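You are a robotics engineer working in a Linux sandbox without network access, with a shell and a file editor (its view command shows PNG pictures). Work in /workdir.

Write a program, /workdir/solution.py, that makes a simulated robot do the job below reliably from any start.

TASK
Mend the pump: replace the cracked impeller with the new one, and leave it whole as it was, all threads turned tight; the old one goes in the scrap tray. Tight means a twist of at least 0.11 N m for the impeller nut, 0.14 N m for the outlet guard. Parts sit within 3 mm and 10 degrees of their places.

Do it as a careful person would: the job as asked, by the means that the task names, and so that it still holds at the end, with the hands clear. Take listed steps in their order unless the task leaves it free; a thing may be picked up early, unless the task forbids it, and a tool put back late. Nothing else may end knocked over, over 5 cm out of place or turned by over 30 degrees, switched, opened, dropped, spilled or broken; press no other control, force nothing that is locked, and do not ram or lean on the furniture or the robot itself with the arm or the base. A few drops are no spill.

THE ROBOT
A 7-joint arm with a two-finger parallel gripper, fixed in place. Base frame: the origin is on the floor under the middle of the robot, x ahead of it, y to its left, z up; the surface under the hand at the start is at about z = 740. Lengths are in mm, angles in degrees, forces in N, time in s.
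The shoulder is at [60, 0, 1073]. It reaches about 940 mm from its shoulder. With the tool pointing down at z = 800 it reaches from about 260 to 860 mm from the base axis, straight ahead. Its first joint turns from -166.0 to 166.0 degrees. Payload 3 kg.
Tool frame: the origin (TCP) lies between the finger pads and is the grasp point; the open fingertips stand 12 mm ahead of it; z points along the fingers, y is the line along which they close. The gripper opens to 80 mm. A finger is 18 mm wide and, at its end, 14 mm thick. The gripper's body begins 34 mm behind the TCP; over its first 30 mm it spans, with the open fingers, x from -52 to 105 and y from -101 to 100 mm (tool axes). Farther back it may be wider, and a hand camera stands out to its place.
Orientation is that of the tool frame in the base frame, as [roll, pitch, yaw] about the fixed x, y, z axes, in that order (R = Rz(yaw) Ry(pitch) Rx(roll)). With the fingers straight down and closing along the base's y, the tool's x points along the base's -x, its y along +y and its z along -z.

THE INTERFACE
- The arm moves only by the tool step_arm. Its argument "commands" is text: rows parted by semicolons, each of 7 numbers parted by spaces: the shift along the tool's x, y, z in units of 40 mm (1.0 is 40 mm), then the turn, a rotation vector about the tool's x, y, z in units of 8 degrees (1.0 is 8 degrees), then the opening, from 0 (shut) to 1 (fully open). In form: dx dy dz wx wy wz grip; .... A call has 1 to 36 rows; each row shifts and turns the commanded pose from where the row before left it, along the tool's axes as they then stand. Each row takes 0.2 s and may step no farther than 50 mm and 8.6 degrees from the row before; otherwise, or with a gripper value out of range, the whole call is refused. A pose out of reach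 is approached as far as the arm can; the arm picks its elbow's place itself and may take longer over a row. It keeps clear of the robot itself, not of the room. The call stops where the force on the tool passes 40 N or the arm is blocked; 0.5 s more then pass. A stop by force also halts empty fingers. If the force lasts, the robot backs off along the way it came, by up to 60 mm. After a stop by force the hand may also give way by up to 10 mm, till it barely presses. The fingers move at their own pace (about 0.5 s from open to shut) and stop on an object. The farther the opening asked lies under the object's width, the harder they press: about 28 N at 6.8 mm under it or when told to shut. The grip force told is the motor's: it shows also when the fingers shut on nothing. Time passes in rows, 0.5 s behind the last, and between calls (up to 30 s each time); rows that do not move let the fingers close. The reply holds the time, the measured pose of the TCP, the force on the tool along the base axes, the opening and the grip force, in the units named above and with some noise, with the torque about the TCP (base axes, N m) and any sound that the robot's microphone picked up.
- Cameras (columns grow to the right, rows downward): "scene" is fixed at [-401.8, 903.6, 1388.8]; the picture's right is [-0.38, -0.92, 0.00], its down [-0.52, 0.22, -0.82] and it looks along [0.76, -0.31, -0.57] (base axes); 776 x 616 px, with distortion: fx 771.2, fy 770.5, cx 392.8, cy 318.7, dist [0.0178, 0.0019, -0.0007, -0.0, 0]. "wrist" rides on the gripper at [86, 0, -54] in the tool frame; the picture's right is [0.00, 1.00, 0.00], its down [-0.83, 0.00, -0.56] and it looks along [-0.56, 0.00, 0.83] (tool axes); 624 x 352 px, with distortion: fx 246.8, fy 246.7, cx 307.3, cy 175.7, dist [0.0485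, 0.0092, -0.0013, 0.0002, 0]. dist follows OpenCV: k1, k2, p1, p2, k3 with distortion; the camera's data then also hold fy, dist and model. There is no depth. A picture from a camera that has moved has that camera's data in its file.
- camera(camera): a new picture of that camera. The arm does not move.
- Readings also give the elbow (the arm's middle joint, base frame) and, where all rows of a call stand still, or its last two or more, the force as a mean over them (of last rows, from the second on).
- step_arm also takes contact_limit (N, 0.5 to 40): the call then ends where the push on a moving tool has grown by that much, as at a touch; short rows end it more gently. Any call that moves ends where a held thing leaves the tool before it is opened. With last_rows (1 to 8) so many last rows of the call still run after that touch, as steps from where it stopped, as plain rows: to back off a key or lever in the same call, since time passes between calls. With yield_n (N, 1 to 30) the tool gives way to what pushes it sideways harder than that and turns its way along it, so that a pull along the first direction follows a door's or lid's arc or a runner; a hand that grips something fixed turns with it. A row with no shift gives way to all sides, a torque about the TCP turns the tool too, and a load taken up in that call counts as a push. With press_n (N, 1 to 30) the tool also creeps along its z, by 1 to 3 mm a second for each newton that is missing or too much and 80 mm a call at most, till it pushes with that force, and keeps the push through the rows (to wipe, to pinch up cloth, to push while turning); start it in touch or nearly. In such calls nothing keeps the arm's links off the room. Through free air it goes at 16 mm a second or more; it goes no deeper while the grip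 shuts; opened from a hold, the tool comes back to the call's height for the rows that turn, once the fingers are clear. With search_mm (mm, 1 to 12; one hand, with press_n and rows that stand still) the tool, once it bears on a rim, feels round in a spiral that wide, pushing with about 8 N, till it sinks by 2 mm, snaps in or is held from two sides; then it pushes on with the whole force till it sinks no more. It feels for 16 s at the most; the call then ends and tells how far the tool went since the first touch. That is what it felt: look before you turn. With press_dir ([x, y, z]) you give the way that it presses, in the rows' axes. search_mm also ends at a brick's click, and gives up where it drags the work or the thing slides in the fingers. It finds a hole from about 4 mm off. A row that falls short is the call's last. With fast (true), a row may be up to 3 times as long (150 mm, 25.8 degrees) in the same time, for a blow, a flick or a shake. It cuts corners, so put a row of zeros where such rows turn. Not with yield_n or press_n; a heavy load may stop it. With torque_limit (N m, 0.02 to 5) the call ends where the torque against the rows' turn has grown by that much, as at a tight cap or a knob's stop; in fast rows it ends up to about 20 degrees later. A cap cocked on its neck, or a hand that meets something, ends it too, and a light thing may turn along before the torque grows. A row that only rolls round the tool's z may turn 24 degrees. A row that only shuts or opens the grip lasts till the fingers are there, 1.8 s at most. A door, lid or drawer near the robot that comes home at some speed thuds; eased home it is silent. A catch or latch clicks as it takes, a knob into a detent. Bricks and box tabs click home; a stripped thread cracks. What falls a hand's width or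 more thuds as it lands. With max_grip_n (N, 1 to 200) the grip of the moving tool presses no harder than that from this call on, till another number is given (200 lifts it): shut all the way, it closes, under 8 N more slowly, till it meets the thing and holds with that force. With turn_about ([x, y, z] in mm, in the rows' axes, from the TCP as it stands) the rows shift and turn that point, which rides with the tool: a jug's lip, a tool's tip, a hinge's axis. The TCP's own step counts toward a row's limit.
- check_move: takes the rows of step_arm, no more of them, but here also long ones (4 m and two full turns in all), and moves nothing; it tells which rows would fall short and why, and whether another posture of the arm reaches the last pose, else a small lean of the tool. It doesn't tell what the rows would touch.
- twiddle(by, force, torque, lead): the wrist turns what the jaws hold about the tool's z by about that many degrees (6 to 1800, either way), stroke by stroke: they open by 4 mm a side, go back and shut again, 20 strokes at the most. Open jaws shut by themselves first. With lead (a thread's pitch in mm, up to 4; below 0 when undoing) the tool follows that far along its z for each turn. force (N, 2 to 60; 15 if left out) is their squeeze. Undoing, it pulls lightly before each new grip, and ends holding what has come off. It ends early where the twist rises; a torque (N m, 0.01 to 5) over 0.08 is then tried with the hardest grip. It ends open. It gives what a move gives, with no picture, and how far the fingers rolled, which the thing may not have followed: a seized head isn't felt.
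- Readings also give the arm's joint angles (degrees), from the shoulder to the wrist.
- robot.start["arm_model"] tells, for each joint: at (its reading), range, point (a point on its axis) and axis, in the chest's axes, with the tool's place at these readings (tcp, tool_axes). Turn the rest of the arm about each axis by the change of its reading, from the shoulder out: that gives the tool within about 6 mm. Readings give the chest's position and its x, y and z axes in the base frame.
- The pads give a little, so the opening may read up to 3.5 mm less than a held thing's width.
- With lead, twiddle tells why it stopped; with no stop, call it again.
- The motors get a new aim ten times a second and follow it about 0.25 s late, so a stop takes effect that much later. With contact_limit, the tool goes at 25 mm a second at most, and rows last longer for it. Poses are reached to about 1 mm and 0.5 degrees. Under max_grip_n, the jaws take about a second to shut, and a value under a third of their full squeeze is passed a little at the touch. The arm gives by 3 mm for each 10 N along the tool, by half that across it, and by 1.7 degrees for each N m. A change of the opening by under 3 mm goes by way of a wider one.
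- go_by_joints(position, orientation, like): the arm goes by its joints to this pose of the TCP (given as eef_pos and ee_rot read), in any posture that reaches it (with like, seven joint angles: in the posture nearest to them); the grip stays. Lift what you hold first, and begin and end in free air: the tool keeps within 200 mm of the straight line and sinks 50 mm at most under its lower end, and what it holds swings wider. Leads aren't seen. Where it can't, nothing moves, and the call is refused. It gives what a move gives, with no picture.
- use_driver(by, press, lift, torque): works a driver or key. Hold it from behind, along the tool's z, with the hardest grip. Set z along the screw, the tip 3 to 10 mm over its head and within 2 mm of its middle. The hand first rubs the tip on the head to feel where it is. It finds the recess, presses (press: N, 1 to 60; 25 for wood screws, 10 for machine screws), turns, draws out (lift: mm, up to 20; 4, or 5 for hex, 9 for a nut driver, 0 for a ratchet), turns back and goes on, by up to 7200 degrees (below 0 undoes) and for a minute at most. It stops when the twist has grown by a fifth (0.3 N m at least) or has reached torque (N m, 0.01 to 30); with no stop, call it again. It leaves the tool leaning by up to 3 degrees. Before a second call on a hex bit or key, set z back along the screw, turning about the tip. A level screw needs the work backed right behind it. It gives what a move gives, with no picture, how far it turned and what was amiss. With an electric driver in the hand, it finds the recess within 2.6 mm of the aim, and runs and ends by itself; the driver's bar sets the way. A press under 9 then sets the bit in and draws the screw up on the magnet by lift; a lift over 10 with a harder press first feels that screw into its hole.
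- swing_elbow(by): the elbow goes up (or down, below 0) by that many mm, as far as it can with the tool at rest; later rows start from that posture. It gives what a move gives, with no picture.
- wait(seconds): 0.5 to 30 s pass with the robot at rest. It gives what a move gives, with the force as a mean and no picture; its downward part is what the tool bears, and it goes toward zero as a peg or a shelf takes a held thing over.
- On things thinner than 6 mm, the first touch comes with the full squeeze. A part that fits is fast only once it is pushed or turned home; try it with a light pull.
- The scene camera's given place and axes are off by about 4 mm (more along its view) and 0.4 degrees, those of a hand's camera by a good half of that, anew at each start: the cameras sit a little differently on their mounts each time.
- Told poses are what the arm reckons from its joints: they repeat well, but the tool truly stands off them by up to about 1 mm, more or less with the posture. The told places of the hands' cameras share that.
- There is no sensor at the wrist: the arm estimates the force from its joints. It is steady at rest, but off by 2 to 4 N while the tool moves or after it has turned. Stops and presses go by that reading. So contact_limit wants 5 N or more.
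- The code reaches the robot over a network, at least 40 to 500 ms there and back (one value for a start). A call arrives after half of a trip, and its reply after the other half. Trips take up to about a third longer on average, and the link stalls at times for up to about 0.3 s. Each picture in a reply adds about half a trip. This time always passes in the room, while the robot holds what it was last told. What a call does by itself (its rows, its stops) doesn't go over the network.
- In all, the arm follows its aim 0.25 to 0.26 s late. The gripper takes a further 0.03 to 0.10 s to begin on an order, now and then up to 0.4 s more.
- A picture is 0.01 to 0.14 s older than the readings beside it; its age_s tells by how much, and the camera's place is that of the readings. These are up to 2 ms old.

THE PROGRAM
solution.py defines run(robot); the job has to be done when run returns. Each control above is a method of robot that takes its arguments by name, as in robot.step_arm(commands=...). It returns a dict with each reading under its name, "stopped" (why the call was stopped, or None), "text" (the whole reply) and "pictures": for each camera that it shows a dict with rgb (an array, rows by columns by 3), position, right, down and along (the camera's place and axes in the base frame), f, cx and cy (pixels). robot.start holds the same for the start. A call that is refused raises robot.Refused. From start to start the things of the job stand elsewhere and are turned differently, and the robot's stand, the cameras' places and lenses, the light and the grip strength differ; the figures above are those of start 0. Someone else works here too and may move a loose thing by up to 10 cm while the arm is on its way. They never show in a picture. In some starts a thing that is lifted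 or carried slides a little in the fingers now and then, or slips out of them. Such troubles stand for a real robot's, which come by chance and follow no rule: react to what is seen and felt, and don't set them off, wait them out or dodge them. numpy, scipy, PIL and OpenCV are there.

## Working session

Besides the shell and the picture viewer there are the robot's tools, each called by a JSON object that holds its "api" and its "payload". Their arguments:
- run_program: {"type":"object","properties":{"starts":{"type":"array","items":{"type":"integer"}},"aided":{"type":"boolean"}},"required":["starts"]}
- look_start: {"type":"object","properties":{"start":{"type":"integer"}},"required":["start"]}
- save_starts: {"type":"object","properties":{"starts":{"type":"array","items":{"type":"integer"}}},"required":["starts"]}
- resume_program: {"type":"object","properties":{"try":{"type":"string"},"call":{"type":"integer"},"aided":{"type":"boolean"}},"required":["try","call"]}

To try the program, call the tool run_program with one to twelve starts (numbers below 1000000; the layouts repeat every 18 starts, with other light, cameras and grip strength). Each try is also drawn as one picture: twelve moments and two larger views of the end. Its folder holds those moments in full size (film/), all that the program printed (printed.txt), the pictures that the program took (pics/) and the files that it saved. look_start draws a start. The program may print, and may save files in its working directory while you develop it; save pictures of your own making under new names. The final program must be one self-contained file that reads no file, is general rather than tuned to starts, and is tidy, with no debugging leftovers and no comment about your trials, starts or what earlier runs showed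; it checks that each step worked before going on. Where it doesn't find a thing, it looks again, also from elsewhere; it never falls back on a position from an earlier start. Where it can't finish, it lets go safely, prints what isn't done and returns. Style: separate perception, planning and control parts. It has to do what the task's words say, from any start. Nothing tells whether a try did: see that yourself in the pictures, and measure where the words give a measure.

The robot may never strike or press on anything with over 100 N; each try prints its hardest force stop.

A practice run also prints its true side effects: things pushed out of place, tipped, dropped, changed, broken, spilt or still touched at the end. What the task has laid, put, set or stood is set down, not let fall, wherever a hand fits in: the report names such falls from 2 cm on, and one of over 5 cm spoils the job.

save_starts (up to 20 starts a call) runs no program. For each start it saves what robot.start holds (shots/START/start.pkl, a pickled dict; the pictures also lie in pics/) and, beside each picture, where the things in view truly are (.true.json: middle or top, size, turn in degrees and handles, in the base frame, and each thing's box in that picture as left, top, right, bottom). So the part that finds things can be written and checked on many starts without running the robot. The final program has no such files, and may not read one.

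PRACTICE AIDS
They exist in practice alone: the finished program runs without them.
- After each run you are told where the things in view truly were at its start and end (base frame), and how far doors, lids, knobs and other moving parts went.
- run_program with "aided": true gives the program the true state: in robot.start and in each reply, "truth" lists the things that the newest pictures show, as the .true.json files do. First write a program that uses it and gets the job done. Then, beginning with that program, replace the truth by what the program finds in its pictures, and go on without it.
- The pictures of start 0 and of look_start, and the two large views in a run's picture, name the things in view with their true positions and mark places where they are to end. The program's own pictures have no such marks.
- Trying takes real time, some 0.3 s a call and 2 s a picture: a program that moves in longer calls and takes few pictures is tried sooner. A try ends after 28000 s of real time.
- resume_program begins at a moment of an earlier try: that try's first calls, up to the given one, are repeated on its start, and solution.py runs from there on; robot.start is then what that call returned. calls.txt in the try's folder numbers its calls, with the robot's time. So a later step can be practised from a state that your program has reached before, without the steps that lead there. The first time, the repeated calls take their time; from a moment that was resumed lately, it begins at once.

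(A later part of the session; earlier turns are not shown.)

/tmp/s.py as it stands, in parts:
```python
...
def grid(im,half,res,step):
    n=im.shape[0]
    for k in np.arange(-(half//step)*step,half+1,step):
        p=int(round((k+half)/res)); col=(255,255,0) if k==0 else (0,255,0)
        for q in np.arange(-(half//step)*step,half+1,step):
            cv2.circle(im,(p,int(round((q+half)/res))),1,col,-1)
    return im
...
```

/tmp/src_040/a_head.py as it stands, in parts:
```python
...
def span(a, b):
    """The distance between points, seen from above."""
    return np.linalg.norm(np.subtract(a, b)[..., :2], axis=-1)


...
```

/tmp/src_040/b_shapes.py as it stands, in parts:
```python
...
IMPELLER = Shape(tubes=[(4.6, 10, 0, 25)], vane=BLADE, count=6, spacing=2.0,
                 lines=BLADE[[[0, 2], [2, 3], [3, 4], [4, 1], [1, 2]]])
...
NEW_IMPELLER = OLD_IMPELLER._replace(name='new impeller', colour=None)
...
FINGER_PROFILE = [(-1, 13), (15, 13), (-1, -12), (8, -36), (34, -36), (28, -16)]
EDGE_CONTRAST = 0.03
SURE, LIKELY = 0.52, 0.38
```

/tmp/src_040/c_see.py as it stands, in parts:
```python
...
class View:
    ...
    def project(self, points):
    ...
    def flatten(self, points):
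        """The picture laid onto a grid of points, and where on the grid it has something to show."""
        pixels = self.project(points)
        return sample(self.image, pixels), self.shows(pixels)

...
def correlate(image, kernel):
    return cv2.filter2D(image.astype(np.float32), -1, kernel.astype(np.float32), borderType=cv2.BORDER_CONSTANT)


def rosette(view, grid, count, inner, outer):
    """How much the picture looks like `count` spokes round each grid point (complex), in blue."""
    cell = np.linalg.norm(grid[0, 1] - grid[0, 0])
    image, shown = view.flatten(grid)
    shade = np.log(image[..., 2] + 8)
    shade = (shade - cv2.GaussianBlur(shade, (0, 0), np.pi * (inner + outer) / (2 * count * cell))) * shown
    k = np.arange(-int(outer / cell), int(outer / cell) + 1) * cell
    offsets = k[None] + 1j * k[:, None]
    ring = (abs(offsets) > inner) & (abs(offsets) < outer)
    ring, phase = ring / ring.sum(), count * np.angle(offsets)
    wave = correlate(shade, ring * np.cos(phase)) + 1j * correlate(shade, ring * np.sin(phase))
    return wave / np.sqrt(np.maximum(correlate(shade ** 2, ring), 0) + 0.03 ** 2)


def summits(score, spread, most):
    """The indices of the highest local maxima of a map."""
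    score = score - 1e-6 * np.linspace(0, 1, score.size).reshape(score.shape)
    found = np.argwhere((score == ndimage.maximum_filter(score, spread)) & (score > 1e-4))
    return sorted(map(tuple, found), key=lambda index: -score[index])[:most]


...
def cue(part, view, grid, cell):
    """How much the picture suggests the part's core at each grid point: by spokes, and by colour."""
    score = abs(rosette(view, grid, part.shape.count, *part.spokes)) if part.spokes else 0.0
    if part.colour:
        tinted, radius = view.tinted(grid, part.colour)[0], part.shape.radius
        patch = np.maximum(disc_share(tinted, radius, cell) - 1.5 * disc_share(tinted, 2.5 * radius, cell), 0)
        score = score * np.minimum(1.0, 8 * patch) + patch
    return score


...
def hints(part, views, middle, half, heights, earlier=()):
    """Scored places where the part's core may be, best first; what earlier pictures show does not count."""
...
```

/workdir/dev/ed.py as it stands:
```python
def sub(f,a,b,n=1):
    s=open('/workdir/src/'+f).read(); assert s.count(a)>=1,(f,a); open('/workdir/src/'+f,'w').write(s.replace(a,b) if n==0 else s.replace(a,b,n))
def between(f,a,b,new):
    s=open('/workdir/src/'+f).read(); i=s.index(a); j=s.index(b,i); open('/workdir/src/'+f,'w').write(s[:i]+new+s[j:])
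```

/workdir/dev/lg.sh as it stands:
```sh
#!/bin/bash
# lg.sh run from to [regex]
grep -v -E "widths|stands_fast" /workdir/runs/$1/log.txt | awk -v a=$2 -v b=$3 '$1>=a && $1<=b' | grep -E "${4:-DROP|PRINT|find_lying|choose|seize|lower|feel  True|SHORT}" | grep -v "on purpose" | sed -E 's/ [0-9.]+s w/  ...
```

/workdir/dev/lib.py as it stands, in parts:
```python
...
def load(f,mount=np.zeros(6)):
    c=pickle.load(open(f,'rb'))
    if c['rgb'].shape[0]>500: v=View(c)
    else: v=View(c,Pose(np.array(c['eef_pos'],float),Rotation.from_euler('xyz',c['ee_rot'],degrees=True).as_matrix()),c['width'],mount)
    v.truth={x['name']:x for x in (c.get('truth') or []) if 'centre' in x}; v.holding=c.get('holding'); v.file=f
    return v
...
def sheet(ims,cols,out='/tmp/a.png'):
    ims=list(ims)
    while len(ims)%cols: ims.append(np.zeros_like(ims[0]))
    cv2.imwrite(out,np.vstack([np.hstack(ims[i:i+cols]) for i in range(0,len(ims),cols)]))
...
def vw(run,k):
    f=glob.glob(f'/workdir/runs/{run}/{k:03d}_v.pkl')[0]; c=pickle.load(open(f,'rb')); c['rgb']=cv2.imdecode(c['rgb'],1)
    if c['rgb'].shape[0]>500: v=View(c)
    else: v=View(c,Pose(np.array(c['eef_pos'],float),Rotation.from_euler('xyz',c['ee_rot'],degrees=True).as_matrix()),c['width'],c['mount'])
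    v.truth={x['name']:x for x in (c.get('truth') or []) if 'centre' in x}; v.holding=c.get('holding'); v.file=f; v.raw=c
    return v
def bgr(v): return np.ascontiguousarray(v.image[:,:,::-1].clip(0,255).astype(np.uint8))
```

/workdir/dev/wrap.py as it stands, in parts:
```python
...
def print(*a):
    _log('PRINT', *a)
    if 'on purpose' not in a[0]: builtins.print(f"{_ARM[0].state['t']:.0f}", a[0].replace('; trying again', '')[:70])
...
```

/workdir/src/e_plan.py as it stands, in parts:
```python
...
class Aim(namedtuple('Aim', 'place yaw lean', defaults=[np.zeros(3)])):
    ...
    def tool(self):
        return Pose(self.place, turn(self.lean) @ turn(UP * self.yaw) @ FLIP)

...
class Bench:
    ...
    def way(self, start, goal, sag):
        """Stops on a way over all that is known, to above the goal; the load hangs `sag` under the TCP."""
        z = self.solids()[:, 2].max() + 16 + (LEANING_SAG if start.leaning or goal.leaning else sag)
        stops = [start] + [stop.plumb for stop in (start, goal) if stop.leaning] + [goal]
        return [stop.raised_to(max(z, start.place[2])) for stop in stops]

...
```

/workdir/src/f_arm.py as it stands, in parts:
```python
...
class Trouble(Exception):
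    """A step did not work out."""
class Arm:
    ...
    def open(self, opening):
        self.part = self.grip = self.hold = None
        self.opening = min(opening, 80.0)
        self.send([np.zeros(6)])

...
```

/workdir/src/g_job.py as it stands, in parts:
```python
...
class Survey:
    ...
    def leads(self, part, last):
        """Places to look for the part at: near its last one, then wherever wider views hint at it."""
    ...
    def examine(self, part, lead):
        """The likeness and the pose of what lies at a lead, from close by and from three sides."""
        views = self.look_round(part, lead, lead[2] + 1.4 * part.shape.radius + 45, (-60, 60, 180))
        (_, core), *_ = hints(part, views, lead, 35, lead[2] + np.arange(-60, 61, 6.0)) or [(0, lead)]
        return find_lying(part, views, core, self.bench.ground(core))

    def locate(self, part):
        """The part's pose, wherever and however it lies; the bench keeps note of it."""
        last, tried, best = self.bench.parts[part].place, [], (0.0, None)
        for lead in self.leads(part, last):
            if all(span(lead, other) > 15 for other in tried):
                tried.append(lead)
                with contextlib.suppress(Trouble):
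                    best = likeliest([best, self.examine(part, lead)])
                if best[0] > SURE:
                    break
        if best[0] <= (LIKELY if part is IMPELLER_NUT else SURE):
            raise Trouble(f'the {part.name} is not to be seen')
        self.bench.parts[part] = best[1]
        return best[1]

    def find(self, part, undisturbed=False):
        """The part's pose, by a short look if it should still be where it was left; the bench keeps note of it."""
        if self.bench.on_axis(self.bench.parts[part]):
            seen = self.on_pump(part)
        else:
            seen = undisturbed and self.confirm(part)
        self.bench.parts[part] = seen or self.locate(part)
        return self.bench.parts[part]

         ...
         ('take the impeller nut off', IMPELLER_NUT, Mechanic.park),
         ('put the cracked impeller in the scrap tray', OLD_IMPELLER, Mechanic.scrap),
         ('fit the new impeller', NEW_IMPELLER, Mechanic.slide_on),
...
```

```bash
cd /workdir; echo S15; dev/lg.sh 041_start15 0 1100 | head -60
```

```text
S15
   41.4 feel  True #7 w0.0 
   76.1 seize guard None #12 w33.9 TRUE [290, 643] [810, 871] tilt 0
   85.0 feel  True #12 w33.9 
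   94.8 seize guard None #12 w34.2 TRUE [290, 643] [813, 874] tilt 0
  108.6 choose  (<[484.5 547.4 796.8] tw -2 lean 0> grip34) #13 w34.2 
  112.7 DROP guard from pump 190 TRUE [465, 478] [740, 800] tilt 180
  137.7 find_lying guard (0.56 <[464.5 477.8 800.8] tilt 180>) #19 w51.5 TRUE [465, 478] [740, 800] tilt 180
  137.7 choose  (<[437.9 438.1 798.1] tw -79 lean 36> grip4.4) #19 w51.5 
  169.2 seize guard None #21 w5.1 TRUE [463, 479] [740, 801] tilt 180
  175.1 choose  (<[466.  495.4 793.8] tw -101 lean 54> grip4.4) #21 w5.1 
  190.4 feel  True #21 w5.1 
  190.4 lower  -2.74 #21 w5.1 
  212.6 find_lying guard (0.79 <[501.2 522.2 790.1] tilt 90>) #26 w28.2 TRUE [482, 545] [724, 856] tilt 90
  212.6 choose  (<[462.4 494.2 789.1] tw -98 lean 46> grip4.4) #26 w28.2 
  248.0 seize guard None #28 w5.4 TRUE [482, 545] [726, 856] tilt 90
  254.0 choose  (<[466.2 599.2 792.9] tw 114 lean 46> grip4.4) #28 w5.1 
  272.3 feel  True #28 w5.1 
  272.3 lower  -0.77 #28 w5.1 
  299.8 find_lying guard (0.70 <[453.8 554.4 789.8] tilt 90>) #33 w28.2 TRUE [484, 549] [722, 857] tilt 90
  299.8 choose  (<[464.1 594.8 813.4] tw 103 lean 54> grip4.4) #33 w28.2 
  333.0 seize guard None #35 w5.4 TRUE [484, 547] [724, 858] tilt 90
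  339.0 choose  (<[465.1 496.6 793.6] tw -101 lean 50> grip4.4) #35 w5.1 
  358.7 feel  True #35 w5.1 
  358.7 lower  11.31 #35 w5.1 
  382.8 find_lying guard (0.59 <[467.7 569.1 800.8] tilt 180>) #40 w28.2 TRUE [468, 569] [740, 800] tilt 180
  382.8 choose  (<[496.5 531.  798.1] tw -9 lean 36> grip4.4) #40 w28.2 
  415.9 seize guard None #42 w5.4 TRUE [468, 568] [740, 801] tilt 180
  421.7 choose  (<[465.7 495.6 792.8] tw -101 lean 54> grip4.4) #42 w5.4 
  438.6 feel  True #42 w5.4 
  438.6 lower  -0.63 #42 w5.4 
  460.5 find_lying guard (0.79 <[504.2 524.9 790.2] tilt 91>) #47 w28.5 TRUE [485, 548] [739, 842] tilt 90
  460.5 choose  (<[465.2 497.4 785.3] tw -97 lean 47> grip4.4) #47 w28.5 
  497.7 seize guard None #49 w5.4 TRUE [485, 548] [738, 845] tilt 90
  503.7 PRINT the guard slipped out of the fingers
  533.1 find_lying guard (0.60 <[485.8 551.  800.8] tilt 180>) #54 w28.2 TRUE [486, 551] [740, 800] tilt 180
  533.1 choose  (<[508.5 509.  798.1] tw -16 lean 36> grip4.4) #54 w28.2 
  567.0 seize guard None #56 w5.4 TRUE [485, 550] [740, 801] tilt 180
  572.9 choose  (<[466.3 495.3 792.8] tw -101 lean 54> grip4.4) #56 w5.4 
  588.8 feel  True #56 w5.4 
  588.8 lower  -1.72 #56 w5.4 
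  614.8 find_lying guard (0.79 <[501.2 521.8 790.2] tilt 90>) #61 w28.5 TRUE [482, 545] [730, 850] tilt 90
  614.8 choose  (<[462.2 494.  788.6] tw -98 lean 46> grip4.4) #61 w28.5 
  649.1 seize guard None #63 w5.4 TRUE [483, 545] [733, 850] tilt 91
  655.3 choose  (<[466.1 599.1 794.4] tw 114 lean 46> grip4.4) #63 w5.4 
  672.7 feel  True #63 w5.4 
  672.7 lower  -2.62 #63 w5.4 
  700.1 find_lying guard (0.58 <[451.8 551.  790.8] tilt 91>) #68 w28.5 TRUE [484, 547] [728, 853] tilt 90
  700.1 choose  (<[449.8 505.8 806.5] tw -54 lean 46> grip4.4) #68 w28.5 
  729.1 seize guard None #70 w5.4 TRUE [481, 550] [727, 858] tilt 92
  735.0 choose  (<[457.8 501.7 793.8] tw -52 lean 48> grip4.4) #70 w5.4 
  749.9 feel  True #70 w5.4 
  749.9 lower  -1.33 #70 w5.4 
  772.9 find_lying guard (0.76 <[450.8 553.4 790. ] tilt 90>) #75 w28.5 TRUE [481, 553] [721, 859] tilt 90
  772.9 choose  (<[453.7 505.9 794.6] tw -52 lean 50> grip4.4) #75 w28.5 
  807.0 seize guard None #77 w5.4 TRUE [481, 553] [722, 862] tilt 90
  812.9 choose  (<[456.8 499.4 793.9] tw -52 lean 50> grip4.4) #77 w5.4 
  831.7 feel  True #77 w5.4 
  831.7 lower  -2.37 #77 w5.4 
  856.2 find_lying guard (0.73 <[453.3 541.1 790. ] tilt 90>) #82 w28.5 TRUE [484, 541] [719, 861] tilt 90
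  856.2 choose  (<[457.  493.5 793.3] tw -51 lean 46> grip4.4) #82 w28.5 
```

```bash
cd /workdir; echo S14; dev/lg.sh 041_start14 150 800 | head -40; echo S13; dev/lg.sh 041_start13 700 1200 | head -40
```

```text
S14
  159.3 find_lying guard (0.73 <[376.9 720.6 814.4] tilt 19>) #19 w52.1 TRUE [386, 724] [791, 894] tilt 19
  159.3 choose  (<[392.  725.6 868.1] tw -20 lean 10> grip34) #19 w52.1 
  192.0 seize guard None #21 w34.2 TRUE [386, 724] [792, 894] tilt 18
  197.4 choose  (<[421.5 510.6 797.5] tw -5 lean 24> grip34) #21 w34.2 
  213.9 feel  True #21 w34.2 
  213.9 lower  -0.05 #21 w34.2 
  239.9 find_lying guard (0.68 <[424.7 513.8 740.3] tilt 0>) #26 w52.1 TRUE [425, 514] [740, 800] tilt 0
  239.9 choose  (<[424.7 513.8 796.8] tw -4 lean 0> grip34) #26 w52.1 
  278.6 find_lying guard (0.68 <[370.2 533.  740.3] tilt 0>) #32 w61.9 TRUE [370, 533] [740, 801] tilt 0
  278.6 choose  (<[370.2 533.  796.8] tw 29 lean 0> grip34) #32 w61.9 
  305.8 seize guard None #34 w34.2 TRUE [370, 533] [740, 801] tilt 0
  311.8 choose  (<[510.2 465.7 797.5] tw -66 lean 0> grip34) #35 w34.2 
  330.1 feel  True #35 w34.2 
  330.1 lower  -0.54 #35 w34.2 
  348.0 seize nut None #36 w22.8 TRUE [361, 714] [832, 846] tilt 0
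  357.5 feel  True #36 w22.8 
  368.3 seize nut None #36 w23.2 TRUE [361, 714] [833, 847] tilt 0
  377.7 feel  True #36 w23.2 
  384.6 seize nut None #36 w22.4 TRUE [361, 714] [833, 847] tilt 0
  394.0 feel  True #36 w22.4 
  404.9 seize nut None #36 w22.0 TRUE [361, 714] [834, 848] tilt 0
  414.4 feel  True #36 w22.0 
  425.3 seize nut None #36 w22.4 TRUE [361, 714] [835, 849] tilt 0
  434.9 feel  True #36 w22.4 
  443.5 seize nut None #36 w22.8 TRUE [361, 714] [836, 850] tilt 0
  453.1 feel  True #36 w22.8 
  464.1 seize nut None #36 w22.8 TRUE [361, 714] [837, 851] tilt 0
  473.6 feel  True #36 w22.8 
  482.6 seize nut None #36 w22.4 TRUE [361, 714] [837, 851] tilt 0
  496.3 choose  (<[372.7 549.  753.5] tw -0 lean 0> grip22.5) #37 w22.0 
  501.6 DROP nut from pump 4 TRUE [585, 619] [737, 766] tilt 90
  538.2 find_lying nut (0.02 <[522.3 606.9 824.3] tilt 64>) #44 w39.5 TRUE [585, 619] [737, 766] tilt 90
  570.2 find_lying nut (0.69 <[581.8 613.6 751.4] tilt 90>) #49 w39.5 TRUE [585, 619] [737, 766] tilt 90
  570.2 choose  (<[584.3 618.9 757.8] tw 11 lean 11> grip22.5) #49 w39.5 
  594.1 seize nut None #51 w22.4 TRUE [585, 619] [737, 766] tilt 90
  600.1 choose  (<[390.1 533.6 758.2] tw -8 lean 10> grip22.5) #51 w22.4 
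  605.9 PRINT the nut slipped out of the fingers
  633.1 find_lying nut (0.06 <[556.9 421.  804.5] tilt 45>) #56 w39.9 TRUE [69, 153] [41, 73] tilt 90
  658.6 find_lying nut (0.32 <[634.4 412.6 751.5] tilt 90>) #61 w39.9 TRUE [69, 153] [41, 73] tilt 90
  698.4 find_lying nut (0.00 <[808.7 805.9 792.2] tilt 8>) #68 w39.9 TRUE [69, 153] [41, 73] tilt 90
S13
  713.2 feel  True #58 w67.3 
  713.2 lower  -0.91 #58 w67.3 
  740.7 find_lying impeller (0.67 <[147.8 648.4 769.4] tilt 180>) #65 w80.0 TRUE [148, 648] [744, 769] tilt 180
  761.1 choose  (<[457.6 388.9 767.4] tw -2 lean 0> grip19) #68 w80.0 
  787.3 seize impeller None #70 w18.8 TRUE [457, 390] [740, 765] tilt 0
  799.3 DROP impeller from pump 5 TRUE [307, 660] [740, 765] tilt 180
  818.0 find_lying impeller (0.68 <[307.9 659.5 765.4] tilt 180>) #77 w37.2 TRUE [307, 660] [740, 765] tilt 180
  818.0 choose  (<[306.3 661.  764.5] tw 65 lean 20> grip72) #77 w37.2 
  842.0 PRINT something is in the hand's way
  861.8 find_lying impeller (0.69 <[307.9 659.8 765.4] tilt 180>) #82 w80.0 TRUE [307, 660] [740, 765] tilt 180
  861.8 choose  (<[307.9 659.8 764.9] tw 185 lean 0> grip72) #82 w80.0 
  895.8 seize impeller None #84 w67.3 TRUE [307, 660] [740, 765] tilt 180
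  901.4 choose  (<[366.7 336.3 771.5] tw -28 lean 44> grip72) #84 w67.3 
  903.2 PRINT the impeller slipped out of the fingers
  926.4 find_lying impeller (0.29 <[358.9 620.6 886.7] tilt 90>) #89 w80.0 TRUE [233, 698] [730, 802] tilt 30
  956.1 find_lying impeller (0.27 <[163.4 721.2 779.6] tilt 86>) #94 w80.0 TRUE [233, 698] [730, 802] tilt 30
  980.2 find_lying impeller (0.27 <[180.9 700.5 778.9] tilt 88>) #97 w80.0 TRUE [233, 698] [730, 802] tilt 30
 1021.7 find_lying impeller (0.30 <[180.7 714.9 803.7] tilt 108>) #104 w80.0 TRUE [233, 698] [730, 802] tilt 30
 1045.7 find_lying impeller (0.25 <[740.  809.6 770.3] tilt 43>) #107 w80.0 TRUE [233, 698] [730, 802] tilt 30
 1081.8 find_lying impeller (0.37 <[334.8 575.5 807.5] tilt 71>) #114 w80.0 TRUE [233, 698] [730, 802] tilt 30
 1109.0 find_lying impeller (0.00 <[147.8 647.7 769.4] tilt 180>) #117 w80.0 TRUE [233, 698] [730, 802] tilt 30
 1138.4 find_lying impeller (0.27 <[224.8 635.3 775.3] tilt 121>) #120 w80.0 TRUE [233, 698] [730, 802] tilt 30
 1163.6 find_lying impeller (0.41 <[378.6 557.6 840.1] tilt 127>) #123 w80.0 TRUE [233, 698] [730, 802] tilt 30
 1163.6 PRINT the impeller is not to be seen
```

```bash
cd /workdir; echo S11; dev/lg.sh 041_start11 560 3400 'DROP|PRINT|find_lying nut \(0\.[3-9]|seize' | cut -c1-120 | head -44; cat dev/lib.py | head -40
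```

```text
S11
  742.8 seize nut None #73 w27.0 TRUE [109, -156] [41, 73] tilt 90
 1159.8 PRINT the jaws missed the nut
 1360.9 PRINT the jaws missed the nut
 1753.3 seize nut None #234 w26.8 TRUE [109, -156] [41, 73] tilt 90
 1763.2 PRINT the nut slipped out of the fingers
 2076.6 PRINT the jaws missed the nut
 2564.1 seize nut None #365 w26.8 TRUE [109, -156] [41, 73] tilt 90
 2834.4 PRINT the nut is not to be seen
 3352.6 PRINT the jaws missed the nut
import glob,pickle,sys,os,json,time
for _f in sorted(glob.glob('/workdir/src/[a-e]_*.py')): exec(compile(open(_f).read(),_f,'exec'))
np.set_printoptions(suppress=True,linewidth=170,precision=2)
def load(f,mount=np.zeros(6)):
    c=pickle.load(open(f,'rb'))
    if c['rgb'].shape[0]>500: v=View(c)
    else: v=View(c,Pose(np.array(c['eef_pos'],float),Rotation.from_euler('xyz',c['ee_rot'],degrees=True).as_matrix()),c['width'],mount)
    v.truth={x['name']:x for x in (c.get('truth') or []) if 'centre' in x}; v.holding=c.get('holding'); v.file=f
    return v
def files(run,tag): return sorted(glob.glob(f'{run}/*_{tag}.pkl'),key=lambda f:int(os.path.basename(f).split('_')[0]))
def tpose(t): return Pose.upright([*t['centre'][:2],t['foot_top_z'][0]],t['yaw'])
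def overlay(v,shape,pose,size=380,half=None,dots=True):
    P=pose.point([0,0,shape.height/2]); u=v.project(P); s=(half or shape.radius*1.35+5)*v.focal[0]/v.camera.local(P)[2]; k=size/2/s
    im=cv2.warpAffine(v.image[:,:,::-1].copy(),np.array([[k,0,size/2-k*u[0]],[0,k,size/2-k*u[1]]]),(size,size),flags=cv2.INTER_CUBIC)
    im=np.ascontiguousarray((255*np.clip(im/np.percentile(im,99.5),0,1)**0.8).astype(np.uint8))
    if dots:
        uv=v.project(edges_of(shape,pose,v)[0])
        for q,ok in zip((uv-u)*k+size/2,v.shows(uv)): cv2.circle(im,tuple(int(round(a)) for a in q),1,(0,255,0) if ok else (0,0,255),-1)
    return im
def label(im,t): cv2.putText(im,t,(3,14),0,0.45,(255,255,0),1); return im
def sheet(ims,cols,out='/tmp/a.png'):
    ims=list(ims)
    while len(ims)%cols: ims.append(np.zeros_like(ims[0]))
    cv2.imwrite(out,np.vstack([np.hstack(ims[i:i+cols]) for i in range(0,len(ims),cols)]))
RUNS=sorted(glob.glob('/workdir/runs/025_start*'))+['/workdir/runs/015_start5']
PARTS={p.name:p for p in (OUTLET_GUARD,IMPELLER_NUT,OLD_IMPELLER,NEW_IMPELLER)}
def vw(run,k):
    f=glob.glob(f'/workdir/runs/{run}/{k:03d}_v.pkl')[0]; c=pickle.load(open(f,'rb')); c['rgb']=cv2.imdecode(c['rgb'],1)
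    if c['rgb'].shape[0]>500: v=View(c)
    else: v=View(c,Pose(np.array(c['eef_pos'],float),Rotation.from_euler('xyz',c['ee_rot'],degrees=True).as_matrix()),c['width'],c['mount'])
    v.truth={x['name']:x for x in (c.get('truth') or []) if 'centre' in x}; v.holding=c.get('holding'); v.file=f; v.raw=c
    return v
def bgr(v): return np.ascontiguousarray(v.image[:,:,::-1].clip(0,255).astype(np.uint8))
```

```bash
cd /workdir; echo S6; dev/lg.sh 041_start6 500 1600 'DROP|PRINT|find_lying|seize|choose' | cut -c1-120 | head -50; grep -n "passed its" runs/041_start6/moves.txt runs/041_start11/moves.txt | cut -c1-220
```

```text
S6
  520.2 seize impeller None #52 w18.8 TRUE [610, 364] [740, 765] tilt 0
  529.8 DROP impeller from pump 165 TRUE [534, 426] [740, 765] tilt 0
  550.6 find_lying impeller (0.77 <[534.  425.6 739.7] tilt 0>) #59 w37.0 TRUE [534, 426] [740, 765] tilt 0
  550.6 choose  (<[534.  425.6 766.7] tw -45 lean 0> grip19) #59 w37.0 
  578.0 seize impeller None #61 w18.8 TRUE [534, 426] [740, 765] tilt 0
  589.5 DROP impeller from pump 4 TRUE [427, 547] [788, 875] tilt 131
  612.7 find_lying impeller (0.43 <[499.6 679.1 843.9] tilt 74>) #69 w37.3 TRUE [427, 547] [788, 875] tilt 131
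  642.6 find_lying impeller (0.39 <[409.1 781.1 775.8] tilt 111>) #74 w37.3 TRUE [427, 547] [788, 875] tilt 131
  661.5 find_lying impeller (0.46 <[483.3 719.9 771.2] tilt 71>) #77 w37.3 TRUE [427, 547] [788, 875] tilt 131
  691.7 find_lying impeller (0.45 <[631.4 654.  775.1] tilt 115>) #84 w37.3 TRUE [427, 547] [788, 875] tilt 131
  716.7 find_lying impeller (0.25 <[634.  263.9 829.9] tilt 66>) #87 w37.3 TRUE [427, 547] [788, 875] tilt 131
  737.7 find_lying impeller (0.33 <[704.2 289.3 869.7] tilt 56>) #90 w37.3 TRUE [427, 547] [788, 875] tilt 131
  776.1 find_lying impeller (0.26 <[214.2 718.6 797.6] tilt 127>) #97 w37.3 TRUE [427, 547] [788, 875] tilt 131
  799.6 find_lying impeller (0.32 <[654.9 214.9 852.4] tilt 90>) #100 w37.3 TRUE [427, 547] [788, 875] tilt 131
  824.6 find_lying impeller (0.28 <[176.  624.5 776.9] tilt 84>) #103 w37.3 TRUE [427, 547] [788, 875] tilt 131
  824.6 PRINT the impeller is not to be seen
  860.5 find_lying impeller (0.26 <[346.3 623.4 898.2] tilt 85>) #109 w55.1 TRUE [427, 547] [788, 875] tilt 131
  894.9 find_lying impeller (0.43 <[403.2 783.1 775.1] tilt 114>) #114 w55.1 TRUE [427, 547] [788, 875] tilt 131
  925.3 find_lying impeller (0.32 <[157.8 736.4 773.8] tilt 88>) #117 w55.1 TRUE [427, 547] [788, 875] tilt 131
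  958.8 find_lying impeller (0.46 <[625.2 639.6 771.2] tilt 70>) #124 w55.1 TRUE [427, 547] [788, 875] tilt 131
  977.0 find_lying impeller (0.48 <[593.9 651.2 770.9] tilt 68>) #127 w55.1 TRUE [427, 547] [788, 875] tilt 131
  997.1 find_lying impeller (0.39 <[602.3 662.3 769.6] tilt 67>) #130 w55.1 TRUE [427, 547] [788, 875] tilt 131
 1036.0 find_lying impeller (0.30 <[206.5 724.1 789. ] tilt 49>) #137 w55.1 TRUE [427, 547] [788, 875] tilt 131
 1062.0 find_lying impeller (0.25 <[647.4 224.7 822.4] tilt 112>) #140 w55.1 TRUE [427, 547] [788, 875] tilt 131
 1090.3 find_lying impeller (0.29 <[176.1 626.1 778.2] tilt 85>) #143 w55.1 TRUE [427, 547] [788, 875] tilt 131
 1090.3 PRINT the impeller is not to be seen
 1133.3 find_lying impeller (0.30 <[435.8 596.1 844.1] tilt 108>) #149 w73.3 TRUE [385, 560] [793, 846] tilt 157
 1164.9 find_lying impeller (0.31 <[153.5 723.6 772.3] tilt 74>) #154 w73.3 TRUE [385, 560] [793, 846] tilt 157
 1188.2 find_lying impeller (0.30 <[254.8 522.1 877.6] tilt 53>) #157 w73.3 TRUE [385, 560] [793, 846] tilt 157
 1222.9 find_lying impeller (0.51 <[628.8 635.7 791.3] tilt 117>) #164 w73.3 TRUE [385, 560] [793, 846] tilt 157
 1243.7 find_lying impeller (0.35 <[401.9 861.7 909. ] tilt 57>) #167 w73.3 TRUE [385, 560] [793, 846] tilt 157
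 1274.8 find_lying impeller (0.25 <[138.8 564.6 803.3] tilt 35>) #170 w73.3 TRUE [385, 560] [793, 846] tilt 157
 1304.2 find_lying impeller (0.24 <[748.4 979.  766.5] tilt 153>) #173 w73.3 TRUE [385, 560] [793, 846] tilt 157
 1343.6 find_lying impeller (0.34 <[643.2 210.1 817.9] tilt 110>) #180 w73.3 TRUE [385, 560] [793, 846] tilt 157
 1372.3 find_lying impeller (0.31 <[148.5 703.2 778.2] tilt 93>) #183 w73.3 TRUE [385, 560] [793, 846] tilt 157
 1397.1 find_lying impeller (0.37 <[185.6 626.9 778.4] tilt 106>) #186 w73.3 TRUE [385, 560] [793, 846] tilt 157
 1424.4 find_lying impeller (0.22 <[411.4 530.8 851.9] tilt 51>) #189 w73.3 TRUE [385, 560] [793, 846] tilt 157
 1424.4 PRINT the impeller is not to be seen
 1475.4 find_lying impeller (0.72 <[386.7 554.8 832.1] tilt 158>) #195 w79.9 TRUE [385, 560] [793, 846] tilt 157
 1475.4 choose  (<[387.  555.2 838.1] tw -34 lean 22> grip72) #195 w79.9 
 1508.4 PRINT the arm stopped: stopped in row 1: the force on the tool passed its limit at 41 N (the readings are from a
 1528.4 find_lying impeller (0.73 <[391.5 562.8 831.7] tilt 169>) #202 w42.6 TRUE [391, 566] [799, 838] tilt 168
 1528.4 choose  (<[387.3 562.5 831.8] tw -54 lean 41> grip72) #202 w42.6 
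 1580.9 find_lying impeller (0.73 <[391.4 562.9 831.6] tilt 169>) #209 w79.5 TRUE [391, 566] [799, 838] tilt 168
 1580.9 choose  (<[395.1 563.9 831.6] tw 134 lean 38> grip72) #209 w79.5 
runs/041_start6/moves.txt:698:910 1508.4 step_arm [398. 539. 836.] [ 158.   -0. -155.] J[ 44.  32.  13. 114.  29.  26.   4.] E1297 F[0.4, 1.7, 0.9] w24.8 stopped in row 1: the force on the tool passed its limit at 
runs/041_start11/moves.txt:1989:2672 4166.8 step_arm [360. 288. 767.] [-160.  -25.  -23.] J[ -25.   42.   58.  150. -130.   45.  -17.] E1281 F[-2.0, 0.2, 1.2] w26.8 stopped in row 1: the force on the tool passed its limi
```

```bash
cd /workdir; for d in runs/02[6-9]_start* runs/03[0-4]_start*; do [ -f $d/log.txt ] || continue; grep -q "DROP" $d/log.txt && continue; awk -v d=$(basename $d) '/slipped out/{s=$1; p=$0} s&&/locate/{ sub(/.*PRINT the /,"",p); sub(/ slipped.*/,"",p); t=$0; sub(/.*TRUE/,"",t); print d, s, p, t; s=0}' $d/log.txt; done | cut -c1-120 | awk '{print $1,$4,$NF}' | sort | awk '{printf "%s:%s:%s  ", $1,$2,$3}'; echo
cat > /tmp/v.py <<'EOF'
exec(open('/workdir/dev/lib.py').read())
ims=[]
for run,ks in (('041_start6',(65,66)),('041_start13',(85,86))):
    for k in ks:
        v=vw(run,k); im=bgr(v); t=v.truth.get('new impeller')
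        if t:
            u=v.project(np.array(t['centre'],float)); cv2.circle(im,tuple(int(a) for a in u),50,(0,255,0),1)
        ims.append(cv2.resize(im,(624,352)))
sheet(ims,2)
EOF
python3 /tmp/v.py
```

```text
026_start0:guard:0  027_start20:nut:0  027_start21:nut:0  027_start21:nut:0  027_start22:guard:0  027_start22:impeller:0  031_start0:guard:0  031_start0:impeller:0  031_start0:nut:90  032_start0:guard:0  032_start0:guard:0  034_start30:guard:0  034_start31:nut:0  034_start32:impeller:0  034_start32:nut:0  034_start32:nut:0  034_start32:nut:0  034_start33:guard:0  
```

View /tmp/a.png

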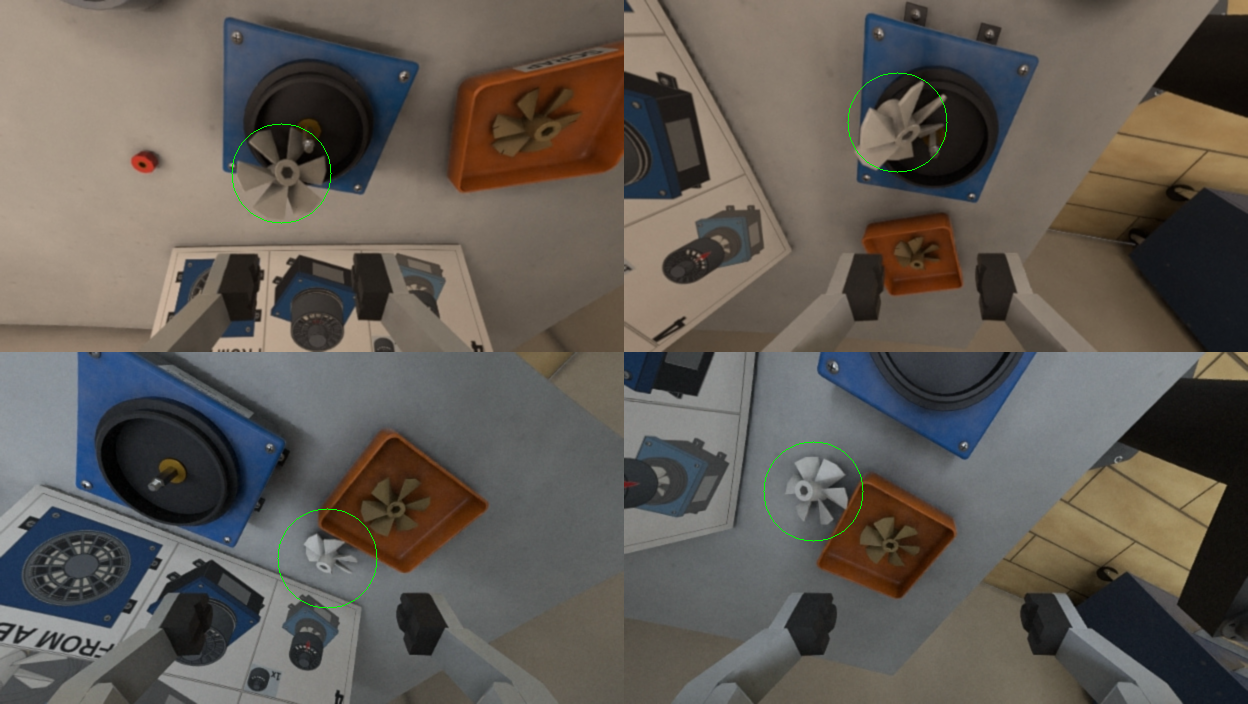

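```bash
cd /workdir; cat > /tmp/e.py <<'EOF'
exec(open('/workdir/dev/ed.py').read())
between('g_job.py', '    def locate(self, part):', '    def find(self', '''    def locate(self, part):
        """The part's pose, wherever and however it lies; the bench keeps note of it."""
        last, tried = self.bench.parts[part].place, []
        for lead in self.leads(part, last):
            if all(span(lead, other) > 15 for other in tried):
                tried.append(lead)
                with contextlib.suppress(Trouble):
                    score, pose = self.examine(part, lead)
                    if score > SURE:
                        self.bench.parts[part] = pose
                        return pose
        raise Trouble(f'the {part.name} is not to be seen')

''')
between('c_see.py', 'def rosette(', 'def summits', '''def rosette(view, grid, count, inner, outer, squashes=(0,)):
    """How much the picture looks like `count` spokes round each grid point, in blue, as a complex wave.

    A tilted wheel looks squashed: `squashes` are complex numbers for how much and which way.
    """
    cell = np.linalg.norm(grid[0, 1] - grid[0, 0])
    image, shown = view.flatten(grid)
    shade = np.log(image[..., 2] + 8)
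    shade = (shade - cv2.GaussianBlur(shade, (0, 0), np.pi * (inner + outer) / (2 * count * cell))) * shown
    best = np.zeros(shade.shape, complex)
    for squash in squashes:
        reach = int(outer / cell / (1 - abs(squash)))
        k = np.arange(-reach, reach + 1) * cell
        offsets = k[None] + 1j * k[:, None]
        offsets += squash * offsets.conj()
        ring = (abs(offsets) > inner) & (abs(offsets) < outer)
        ring, phase = ring / ring.sum(), count * np.angle(offsets)
        wave = correlate(shade, ring * np.cos(phase)) + 1j * correlate(shade, ring * np.sin(phase))
        wave /= np.sqrt(np.maximum(correlate(shade ** 2, ring), 0) + 0.03 ** 2)
        best = np.where(abs(wave) > abs(best), wave, best)
    return best


''')
sub('c_see.py', "    score = abs(rosette(view, grid, part.shape.count, *part.spokes)) if part.spokes else 0.0", "    score = abs(rosette(view, grid, part.shape.count, *part.spokes, SQUASHES if part.shape is IMPELLER else (0,))) if part.spokes else 0.0")
sub('b_shapes.py', "EDGE_CONTRAST = 0.03", "SQUASHES = (0,)\nEDGE_CONTRAST = 0.03")
EOF
python3 /tmp/e.py
cat > /tmp/t.py <<'EOF'
exec(open('/workdir/dev/lib.py').read())
import re
cases=[]
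for d in sorted(glob.glob('/workdir/runs/0[234]*_start*')):
    if not os.path.exists(d+'/log.txt') or not glob.glob(d+'/000_v.pkl'): continue
    L=open(d+'/log.txt').read().split('\n'); run=os.path.basename(d); seen=set()
    for i,l in enumerate(L):
        m=re.search(r'find_lying new impeller .* #(\d+) .*TRUE \[([\d.-]+), ([\d.-]+)\] \[([\d.-]+), ([\d.-]+)\] yaw \S+ tilt (\S+)',l)
        if not m: continue
        k=int(m[1]); c=np.array([float(m[2]),float(m[3]),(float(m[4])+float(m[5]))/2]); tilt=float(m[6]); key=(tuple(np.round(c/10)))
        if key in seen or c[2]<700: continue
        seen.add(key); cases.append((run,k,c,tilt))
print(len(cases), sum(8<t<172 for *_,t in cases))
pickle.dump(cases,open('/tmp/cases.pkl','wb'))
banks={'flat':(0,),'.2x6':np.r_[0,0.2*np.exp(2j*np.pi*np.arange(6)/6)],'.28x8':np.r_[0,0.28*np.exp(2j*np.pi*np.arange(8)/8)]}
def job(case):
    global SQUASHES
    run,k,c,tilt=case; out=[]
    try: V=[vw(run,k-4),vw(run,k-3)]
    except Exception as e: return None
    if any(v.tool is None for v in V) or span(V[0].tool.place,V[1].tool.place)>8: return None
    last=V[0].tool.place; half=max(130,abs(c-last)[:2].max()+10)
    for n,b in banks.items():
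        SQUASHES=b; H=hints(NEW_IMPELLER,V,last,half,740+np.arange(5,125,9.0))
        old=V[0].truth.get('cracked impeller') or V[1].truth.get('cracked impeller')
        H=[h for h in H if not old or span(h[1],old['centre'])>30]
        r=next((i for i,h in enumerate(H) if span(h[1],c)<25),-1)
        out.append(f"{r:2d} {H[r][0]:.2f}/{H[0 if r else 1][0]:.2f} e{np.linalg.norm(H[r][1]-c):3.0f}")
    return f"{run:12s} t{tilt:4.0f} z{c[2]:.0f} h{half:.0f} "+' | '.join(out)
from multiprocessing import Pool
with Pool(4) as p:
    for r in p.map(job,cases):
        if r: print(r)
EOF
time python3 /tmp/t.py
```

```text
49 7
033_start2   t   0 z752 h130  0 0.50/0.38 e  8 |  0 0.50/0.43 e  8 |  0 0.50/0.45 e  8
033_start2   t   0 z752 h130  0 0.50/0.38 e  2 |  0 0.50/0.43 e  2 |  0 0.50/0.43 e  2
033_start2   t   0 z752 h130  0 0.48/0.36 e  8 |  0 0.48/0.40 e  8 |  0 0.48/0.43 e  8
033_start2   t  19 z830 h130  0 0.39/0.35 e  5 |  0 0.39/0.37 e  5 |  2 0.39/0.41 e  5
033_start3   t 180 z752 h130  0 0.49/0.34 e 11 |  0 0.49/0.39 e 11 |  0 0.49/0.41 e 11
033_start5   t   0 z752 h130  0 0.49/0.40 e  8 |  0 0.49/0.40 e  8 |  0 0.49/0.40 e  8
033_start5   t 180 z752 h134  0 0.41/0.40 e  6 |  2 0.41/0.42 e  6 |  2 0.41/0.41 e  6
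033_start5   t   0 z752 h130  0 0.50/0.39 e  2 |  0 0.50/0.46 e  2 |  0 0.50/0.46 e  2
033_start5   t   0 z752 h130  0 0.50/0.40 e  8 |  0 0.50/0.46 e  8 |  0 0.50/0.48 e  8
033_start7   t   0 z752 h130  0 0.50/0.38 e  2 |  0 0.50/0.44 e  2 |  0 0.50/0.45 e  2
033_start7   t 180 z752 h165  0 0.43/0.41 e  7 |  2 0.43/0.44 e  7 |  2 0.43/0.46 e  7
033_start7   t 180 z752 h130  0 0.55/0.44 e 11 |  0 0.55/0.47 e 11 |  0 0.55/0.46 e 11
033_start7   t 180 z752 h130  0 0.54/0.43 e 11 |  0 0.54/0.45 e 11 |  0 0.54/0.43 e 11
033_start7   t 146 z756 h130 38 0.22/0.34 e 16 | 34 0.25/0.36 e 10 | 36 0.26/0.37 e 20
034_start32  t   0 z752 h145  0 0.39/0.37 e  8 |  4 0.39/0.42 e  8 |  5 0.39/0.44 e  8
034_start35  t   0 z752 h130  0 0.54/0.41 e  2 |  0 0.54/0.41 e  2 |  0 0.54/0.41 e  2
034_start36  t   0 z752 h130  0 0.57/0.34 e  2 |  0 0.57/0.37 e  2 |  0 0.57/0.39 e  2
035_start10  t   0 z752 h130  0 0.51/0.43 e  2 |  0 0.51/0.46 e  2 |  0 0.51/0.46 e  2
035_start10  t 180 z752 h130  0 0.55/0.48 e 11 |  0 0.55/0.49 e 11 |  0 0.55/0.48 e 11
035_start10  t 180 z752 h130  0 0.48/0.35 e 11 |  0 0.48/0.43 e 11 |  0 0.48/0.42 e 11
035_start10  t 180 z752 h130  0 0.49/0.37 e 11 |  0 0.49/0.42 e 11 |  0 0.49/0.45 e 11
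035_start10  t 180 z752 h130  0 0.52/0.36 e 11 |  0 0.52/0.37 e 11 |  0 0.52/0.40 e 11
035_start10  t   0 z752 h130  0 0.53/0.36 e  2 |  0 0.53/0.39 e  2 |  0 0.53/0.41 e  2
035_start10  t   0 z752 h130  0 0.53/0.35 e  2 |  0 0.53/0.36 e  2 |  0 0.53/0.40 e  2
035_start12  t   0 z752 h130  0 0.55/0.39 e  2 |  0 0.55/0.41 e  2 |  0 0.55/0.44 e  2
035_start12  t   0 z752 h130  0 0.52/0.35 e  8 |  0 0.52/0.40 e  8 |  0 0.52/0.43 e  8
035_start12  t   0 z752 h130  0 0.53/0.39 e  2 |  0 0.53/0.44 e  2 |  0 0.53/0.44 e  2
035_start13  t   0 z752 h265 -1 0.29/0.39 e429 | -1 0.36/0.45 e468 | -1 0.37/0.46 e476
035_start13  t   0 z752 h130  0 0.52/0.37 e  2 |  0 0.52/0.39 e  2 |  0 0.52/0.41 e  2
035_start13  t   0 z752 h130  0 0.51/0.38 e  3 |  0 0.51/0.40 e  3 |  0 0.51/0.42 e  3
035_start9   t   0 z752 h130  0 0.50/0.38 e  2 |  0 0.50/0.46 e  2 |  0 0.50/0.45 e  2
035_start9   t  21 z830 h130  1 0.37/0.37 e  5 |  9 0.37/0.41 e  5 | 11 0.37/0.41 e  5
037_start7   t   0 z752 h130  0 0.51/0.36 e  2 |  0 0.51/0.39 e  2 |  0 0.51/0.41 e  2
037_start7   t   0 z752 h130  0 0.40/0.35 e  2 |  0 0.40/0.39 e  2 |  1 0.40/0.40 e  2
040_start11  t 180 z752 h140  0 0.43/0.35 e 11 |  0 0.43/0.41 e 11 |  0 0.43/0.42 e 11
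040_start11  t 180 z752 h130  0 0.55/0.43 e 11 |  0 0.55/0.43 e 11 |  0 0.55/0.43 e 11
040_start11  t   0 z752 h130  0 0.49/0.33 e  4 |  0 0.49/0.36 e  4 |  0 0.49/0.38 e  4
040_start11  t 180 z752 h130  0 0.49/0.37 e 11 |  0 0.49/0.43 e 11 |  0 0.49/0.41 e 11
040_start11  t 180 z752 h130  0 0.52/0.44 e 11 |  0 0.52/0.45 e 11 |  0 0.52/0.44 e 11
040_start16  t   0 z752 h130  0 0.53/0.38 e  2 |  0 0.53/0.41 e  2 |  0 0.53/0.42 e  2
040_start16  t   0 z752 h160 14 0.31/0.38 e  8 | 30 0.31/0.41 e  8 | 36 0.31/0.44 e  8
040_start6   t   0 z752 h130  0 0.51/0.43 e  8 |  0 0.51/0.44 e  8 |  0 0.51/0.44 e  8
040_start6   t   0 z752 h130  0 0.40/0.36 e  8 |  1 0.40/0.43 e  8 |  2 0.40/0.45 e  8
041_start13  t 180 z752 h138  0 0.41/0.36 e 11 |  0 0.41/0.41 e 11 |  0 0.41/0.40 e 11
041_start13  t  30 z766 h131 -1 0.23/0.39 e229 | -1 0.30/0.43 e 94 | -1 0.30/0.43 e 54
041_start6   t   0 z752 h130  0 0.51/0.39 e  8 |  0 0.51/0.44 e  8 |  0 0.51/0.44 e  8
041_start6   t 131 z832 h130 18 0.26/0.34 e 90 | 32 0.29/0.42 e 89 | 20 0.31/0.45 e 39
041_start6   t 157 z820 h130 33 0.23/0.32 e 21 |  9 0.32/0.41 e 77 |  9 0.32/0.41 e 77
041_start6   t 168 z818 h130  0 0.44/0.33 e  8 |  0 0.44/0.38 e  8 |  0 0.44/0.41 e  8
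real	0m38.850s
user	1m15.936s
sys	0m0.305s
```

```bash
cd /workdir; cat > /tmp/t.py <<'EOF'
exec(open('/workdir/dev/lib.py').read())
cases=pickle.load(open('/tmp/cases.pkl','rb'))
cases=[c for i,c in enumerate(cases) if 8<c[3]<172 or c[0] in('040_start16','034_start32','037_start7','040_start6','033_start5','035_start13')]
CFG={}
def rosette(view, grid, count, inner, outer, squashes=(0,)):
    cell = np.linalg.norm(grid[0, 1] - grid[0, 0])
    image, shown = view.flatten(grid)
    shade = np.log(image[..., 2] + 8)
    shade = (shade - cv2.GaussianBlur(shade, (0, 0), np.pi * (inner + outer) / (2 * count * cell))) * shown
    if CFG.get('agc'): shade=shade/np.sqrt(cv2.GaussianBlur(shade**2,(0,0),CFG['agc']/cell)+0.04**2)*0.2
    best = np.zeros(shade.shape)
    for squash in CFG['sq']:
        reach = int(outer / cell / (1 - abs(squash)))
        k = np.arange(-reach, reach + 1) * cell
        offsets = k[None] + 1j * k[:, None]
        offsets += squash * offsets.conj()
        ring = (abs(offsets) > inner) & (abs(offsets) < outer)
        ring = ring / ring.sum()
        W=lambda n: np.hypot(correlate(shade, ring * np.cos(n*np.angle(offsets))),correlate(shade, ring * np.sin(n*np.angle(offsets))))
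        w=W(6)
        if CFG['sub']: w=w-CFG['k']*np.mean([W(n) for n in CFG['sub']],0)
        best=np.maximum(best,w/np.sqrt(np.maximum(correlate(shade ** 2, ring), 0) + 0.03 ** 2))
    return best
B=np.r_[0,0.2*np.exp(2j*np.pi*np.arange(6)/6)]
banks=[dict(sq=(0,),sub=(4,8),k=0.7),dict(sq=(0,),sub=(),agc=6),dict(sq=(0,),sub=(4,8),k=0.7,agc=6),dict(sq=B,sub=(4,8),k=0.7,agc=6)]
def job(case):
    run,k,c,tilt=case; out=[]
    try: V=[vw(run,k-4),vw(run,k-3)]
    except Exception as e: return None
    if any(v.tool is None for v in V) or span(V[0].tool.place,V[1].tool.place)>8: return None
    last=V[0].tool.place; half=max(130,abs(c-last)[:2].max()+10)
    for b in banks:
        CFG.clear(); CFG.update(b); H=hints(NEW_IMPELLER,V,last,half,740+np.arange(5,125,9.0))
        old=V[0].truth.get('cracked impeller') or V[1].truth.get('cracked impeller')
        H=[h for h in H if not old or span(h[1],old['centre'])>30]
        r=next((i for i,h in enumerate(H) if span(h[1],c)<20 and abs(h[1][2]-c[2])<30),-1)
        out.append(f"{r:2d} {H[r][0]*100:.0f}/{H[0 if r else 1][0]*100:.0f}")
    return f"{run[1:].replace('start',''):6s} t{tilt:4.0f} "+' | '.join(out)
from multiprocessing import Pool
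with Pool(4) as p:
    for r in p.map(job,cases):
        if r: print(r)
EOF
time python3 /tmp/t.py
```

```text
33_2   t  19  1 29/30 |  0 39/37 |  1 29/32 |  3 30/32
33_5   t   0  0 45/25 |  0 53/41 |  0 52/30 |  0 52/31
33_5   t 180  0 36/34 |  0 46/43 |  0 44/41 |  0 44/41
33_5   t   0  0 47/27 |  0 53/36 |  0 50/29 |  0 50/35
33_5   t   0  0 48/27 |  0 53/39 |  0 51/27 |  0 51/34
33_7   t 146 16 18/21 | 36 21/43 | 27 17/30 | 28 22/33
34_32  t   0  0 34/33 |  0 43/40 |  0 39/38 |  0 39/38
35_13  t   0 -1 19/31 | -1 29/39 | -1 19/31 | -1 25/35
35_13  t   0  0 50/27 |  0 55/39 |  0 53/29 |  0 53/33
35_13  t   0  0 49/26 |  0 54/37 |  0 52/27 |  0 52/31
35_9   t  21  0 28/28 |  3 36/40 |  2 27/30 |  8 29/33
37_7   t   0  0 47/28 |  0 55/38 |  0 52/29 |  0 52/30
37_7   t   0  0 37/31 |  0 43/40 |  0 42/33 |  0 42/34
40_16  t   0  0 49/26 |  0 54/37 |  0 51/28 |  0 51/31
40_16  t   0  0 28/25 |  5 33/38 |  0 30/29 |  1 30/31
40_6   t   0  0 48/27 |  0 55/43 |  0 53/30 |  0 53/33
40_6   t   0  0 34/24 |  0 43/36 |  0 38/25 |  0 38/30
41_13  t  30  5 22/25 | 23 28/38 |  2 22/26 | 13 25/32
41_6   t 131  8 19/24 | 29 25/35 | 10 20/24 | 17 23/34
41_6   t 157  7 19/24 | -1 22/37 | 33 16/25 | 34 21/33
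41_6   t 168  0 38/25 |  0 46/33 |  0 39/25 |  0 39/28
real	0m18.461s
user	0m36.065s
sys	0m0.230s
```

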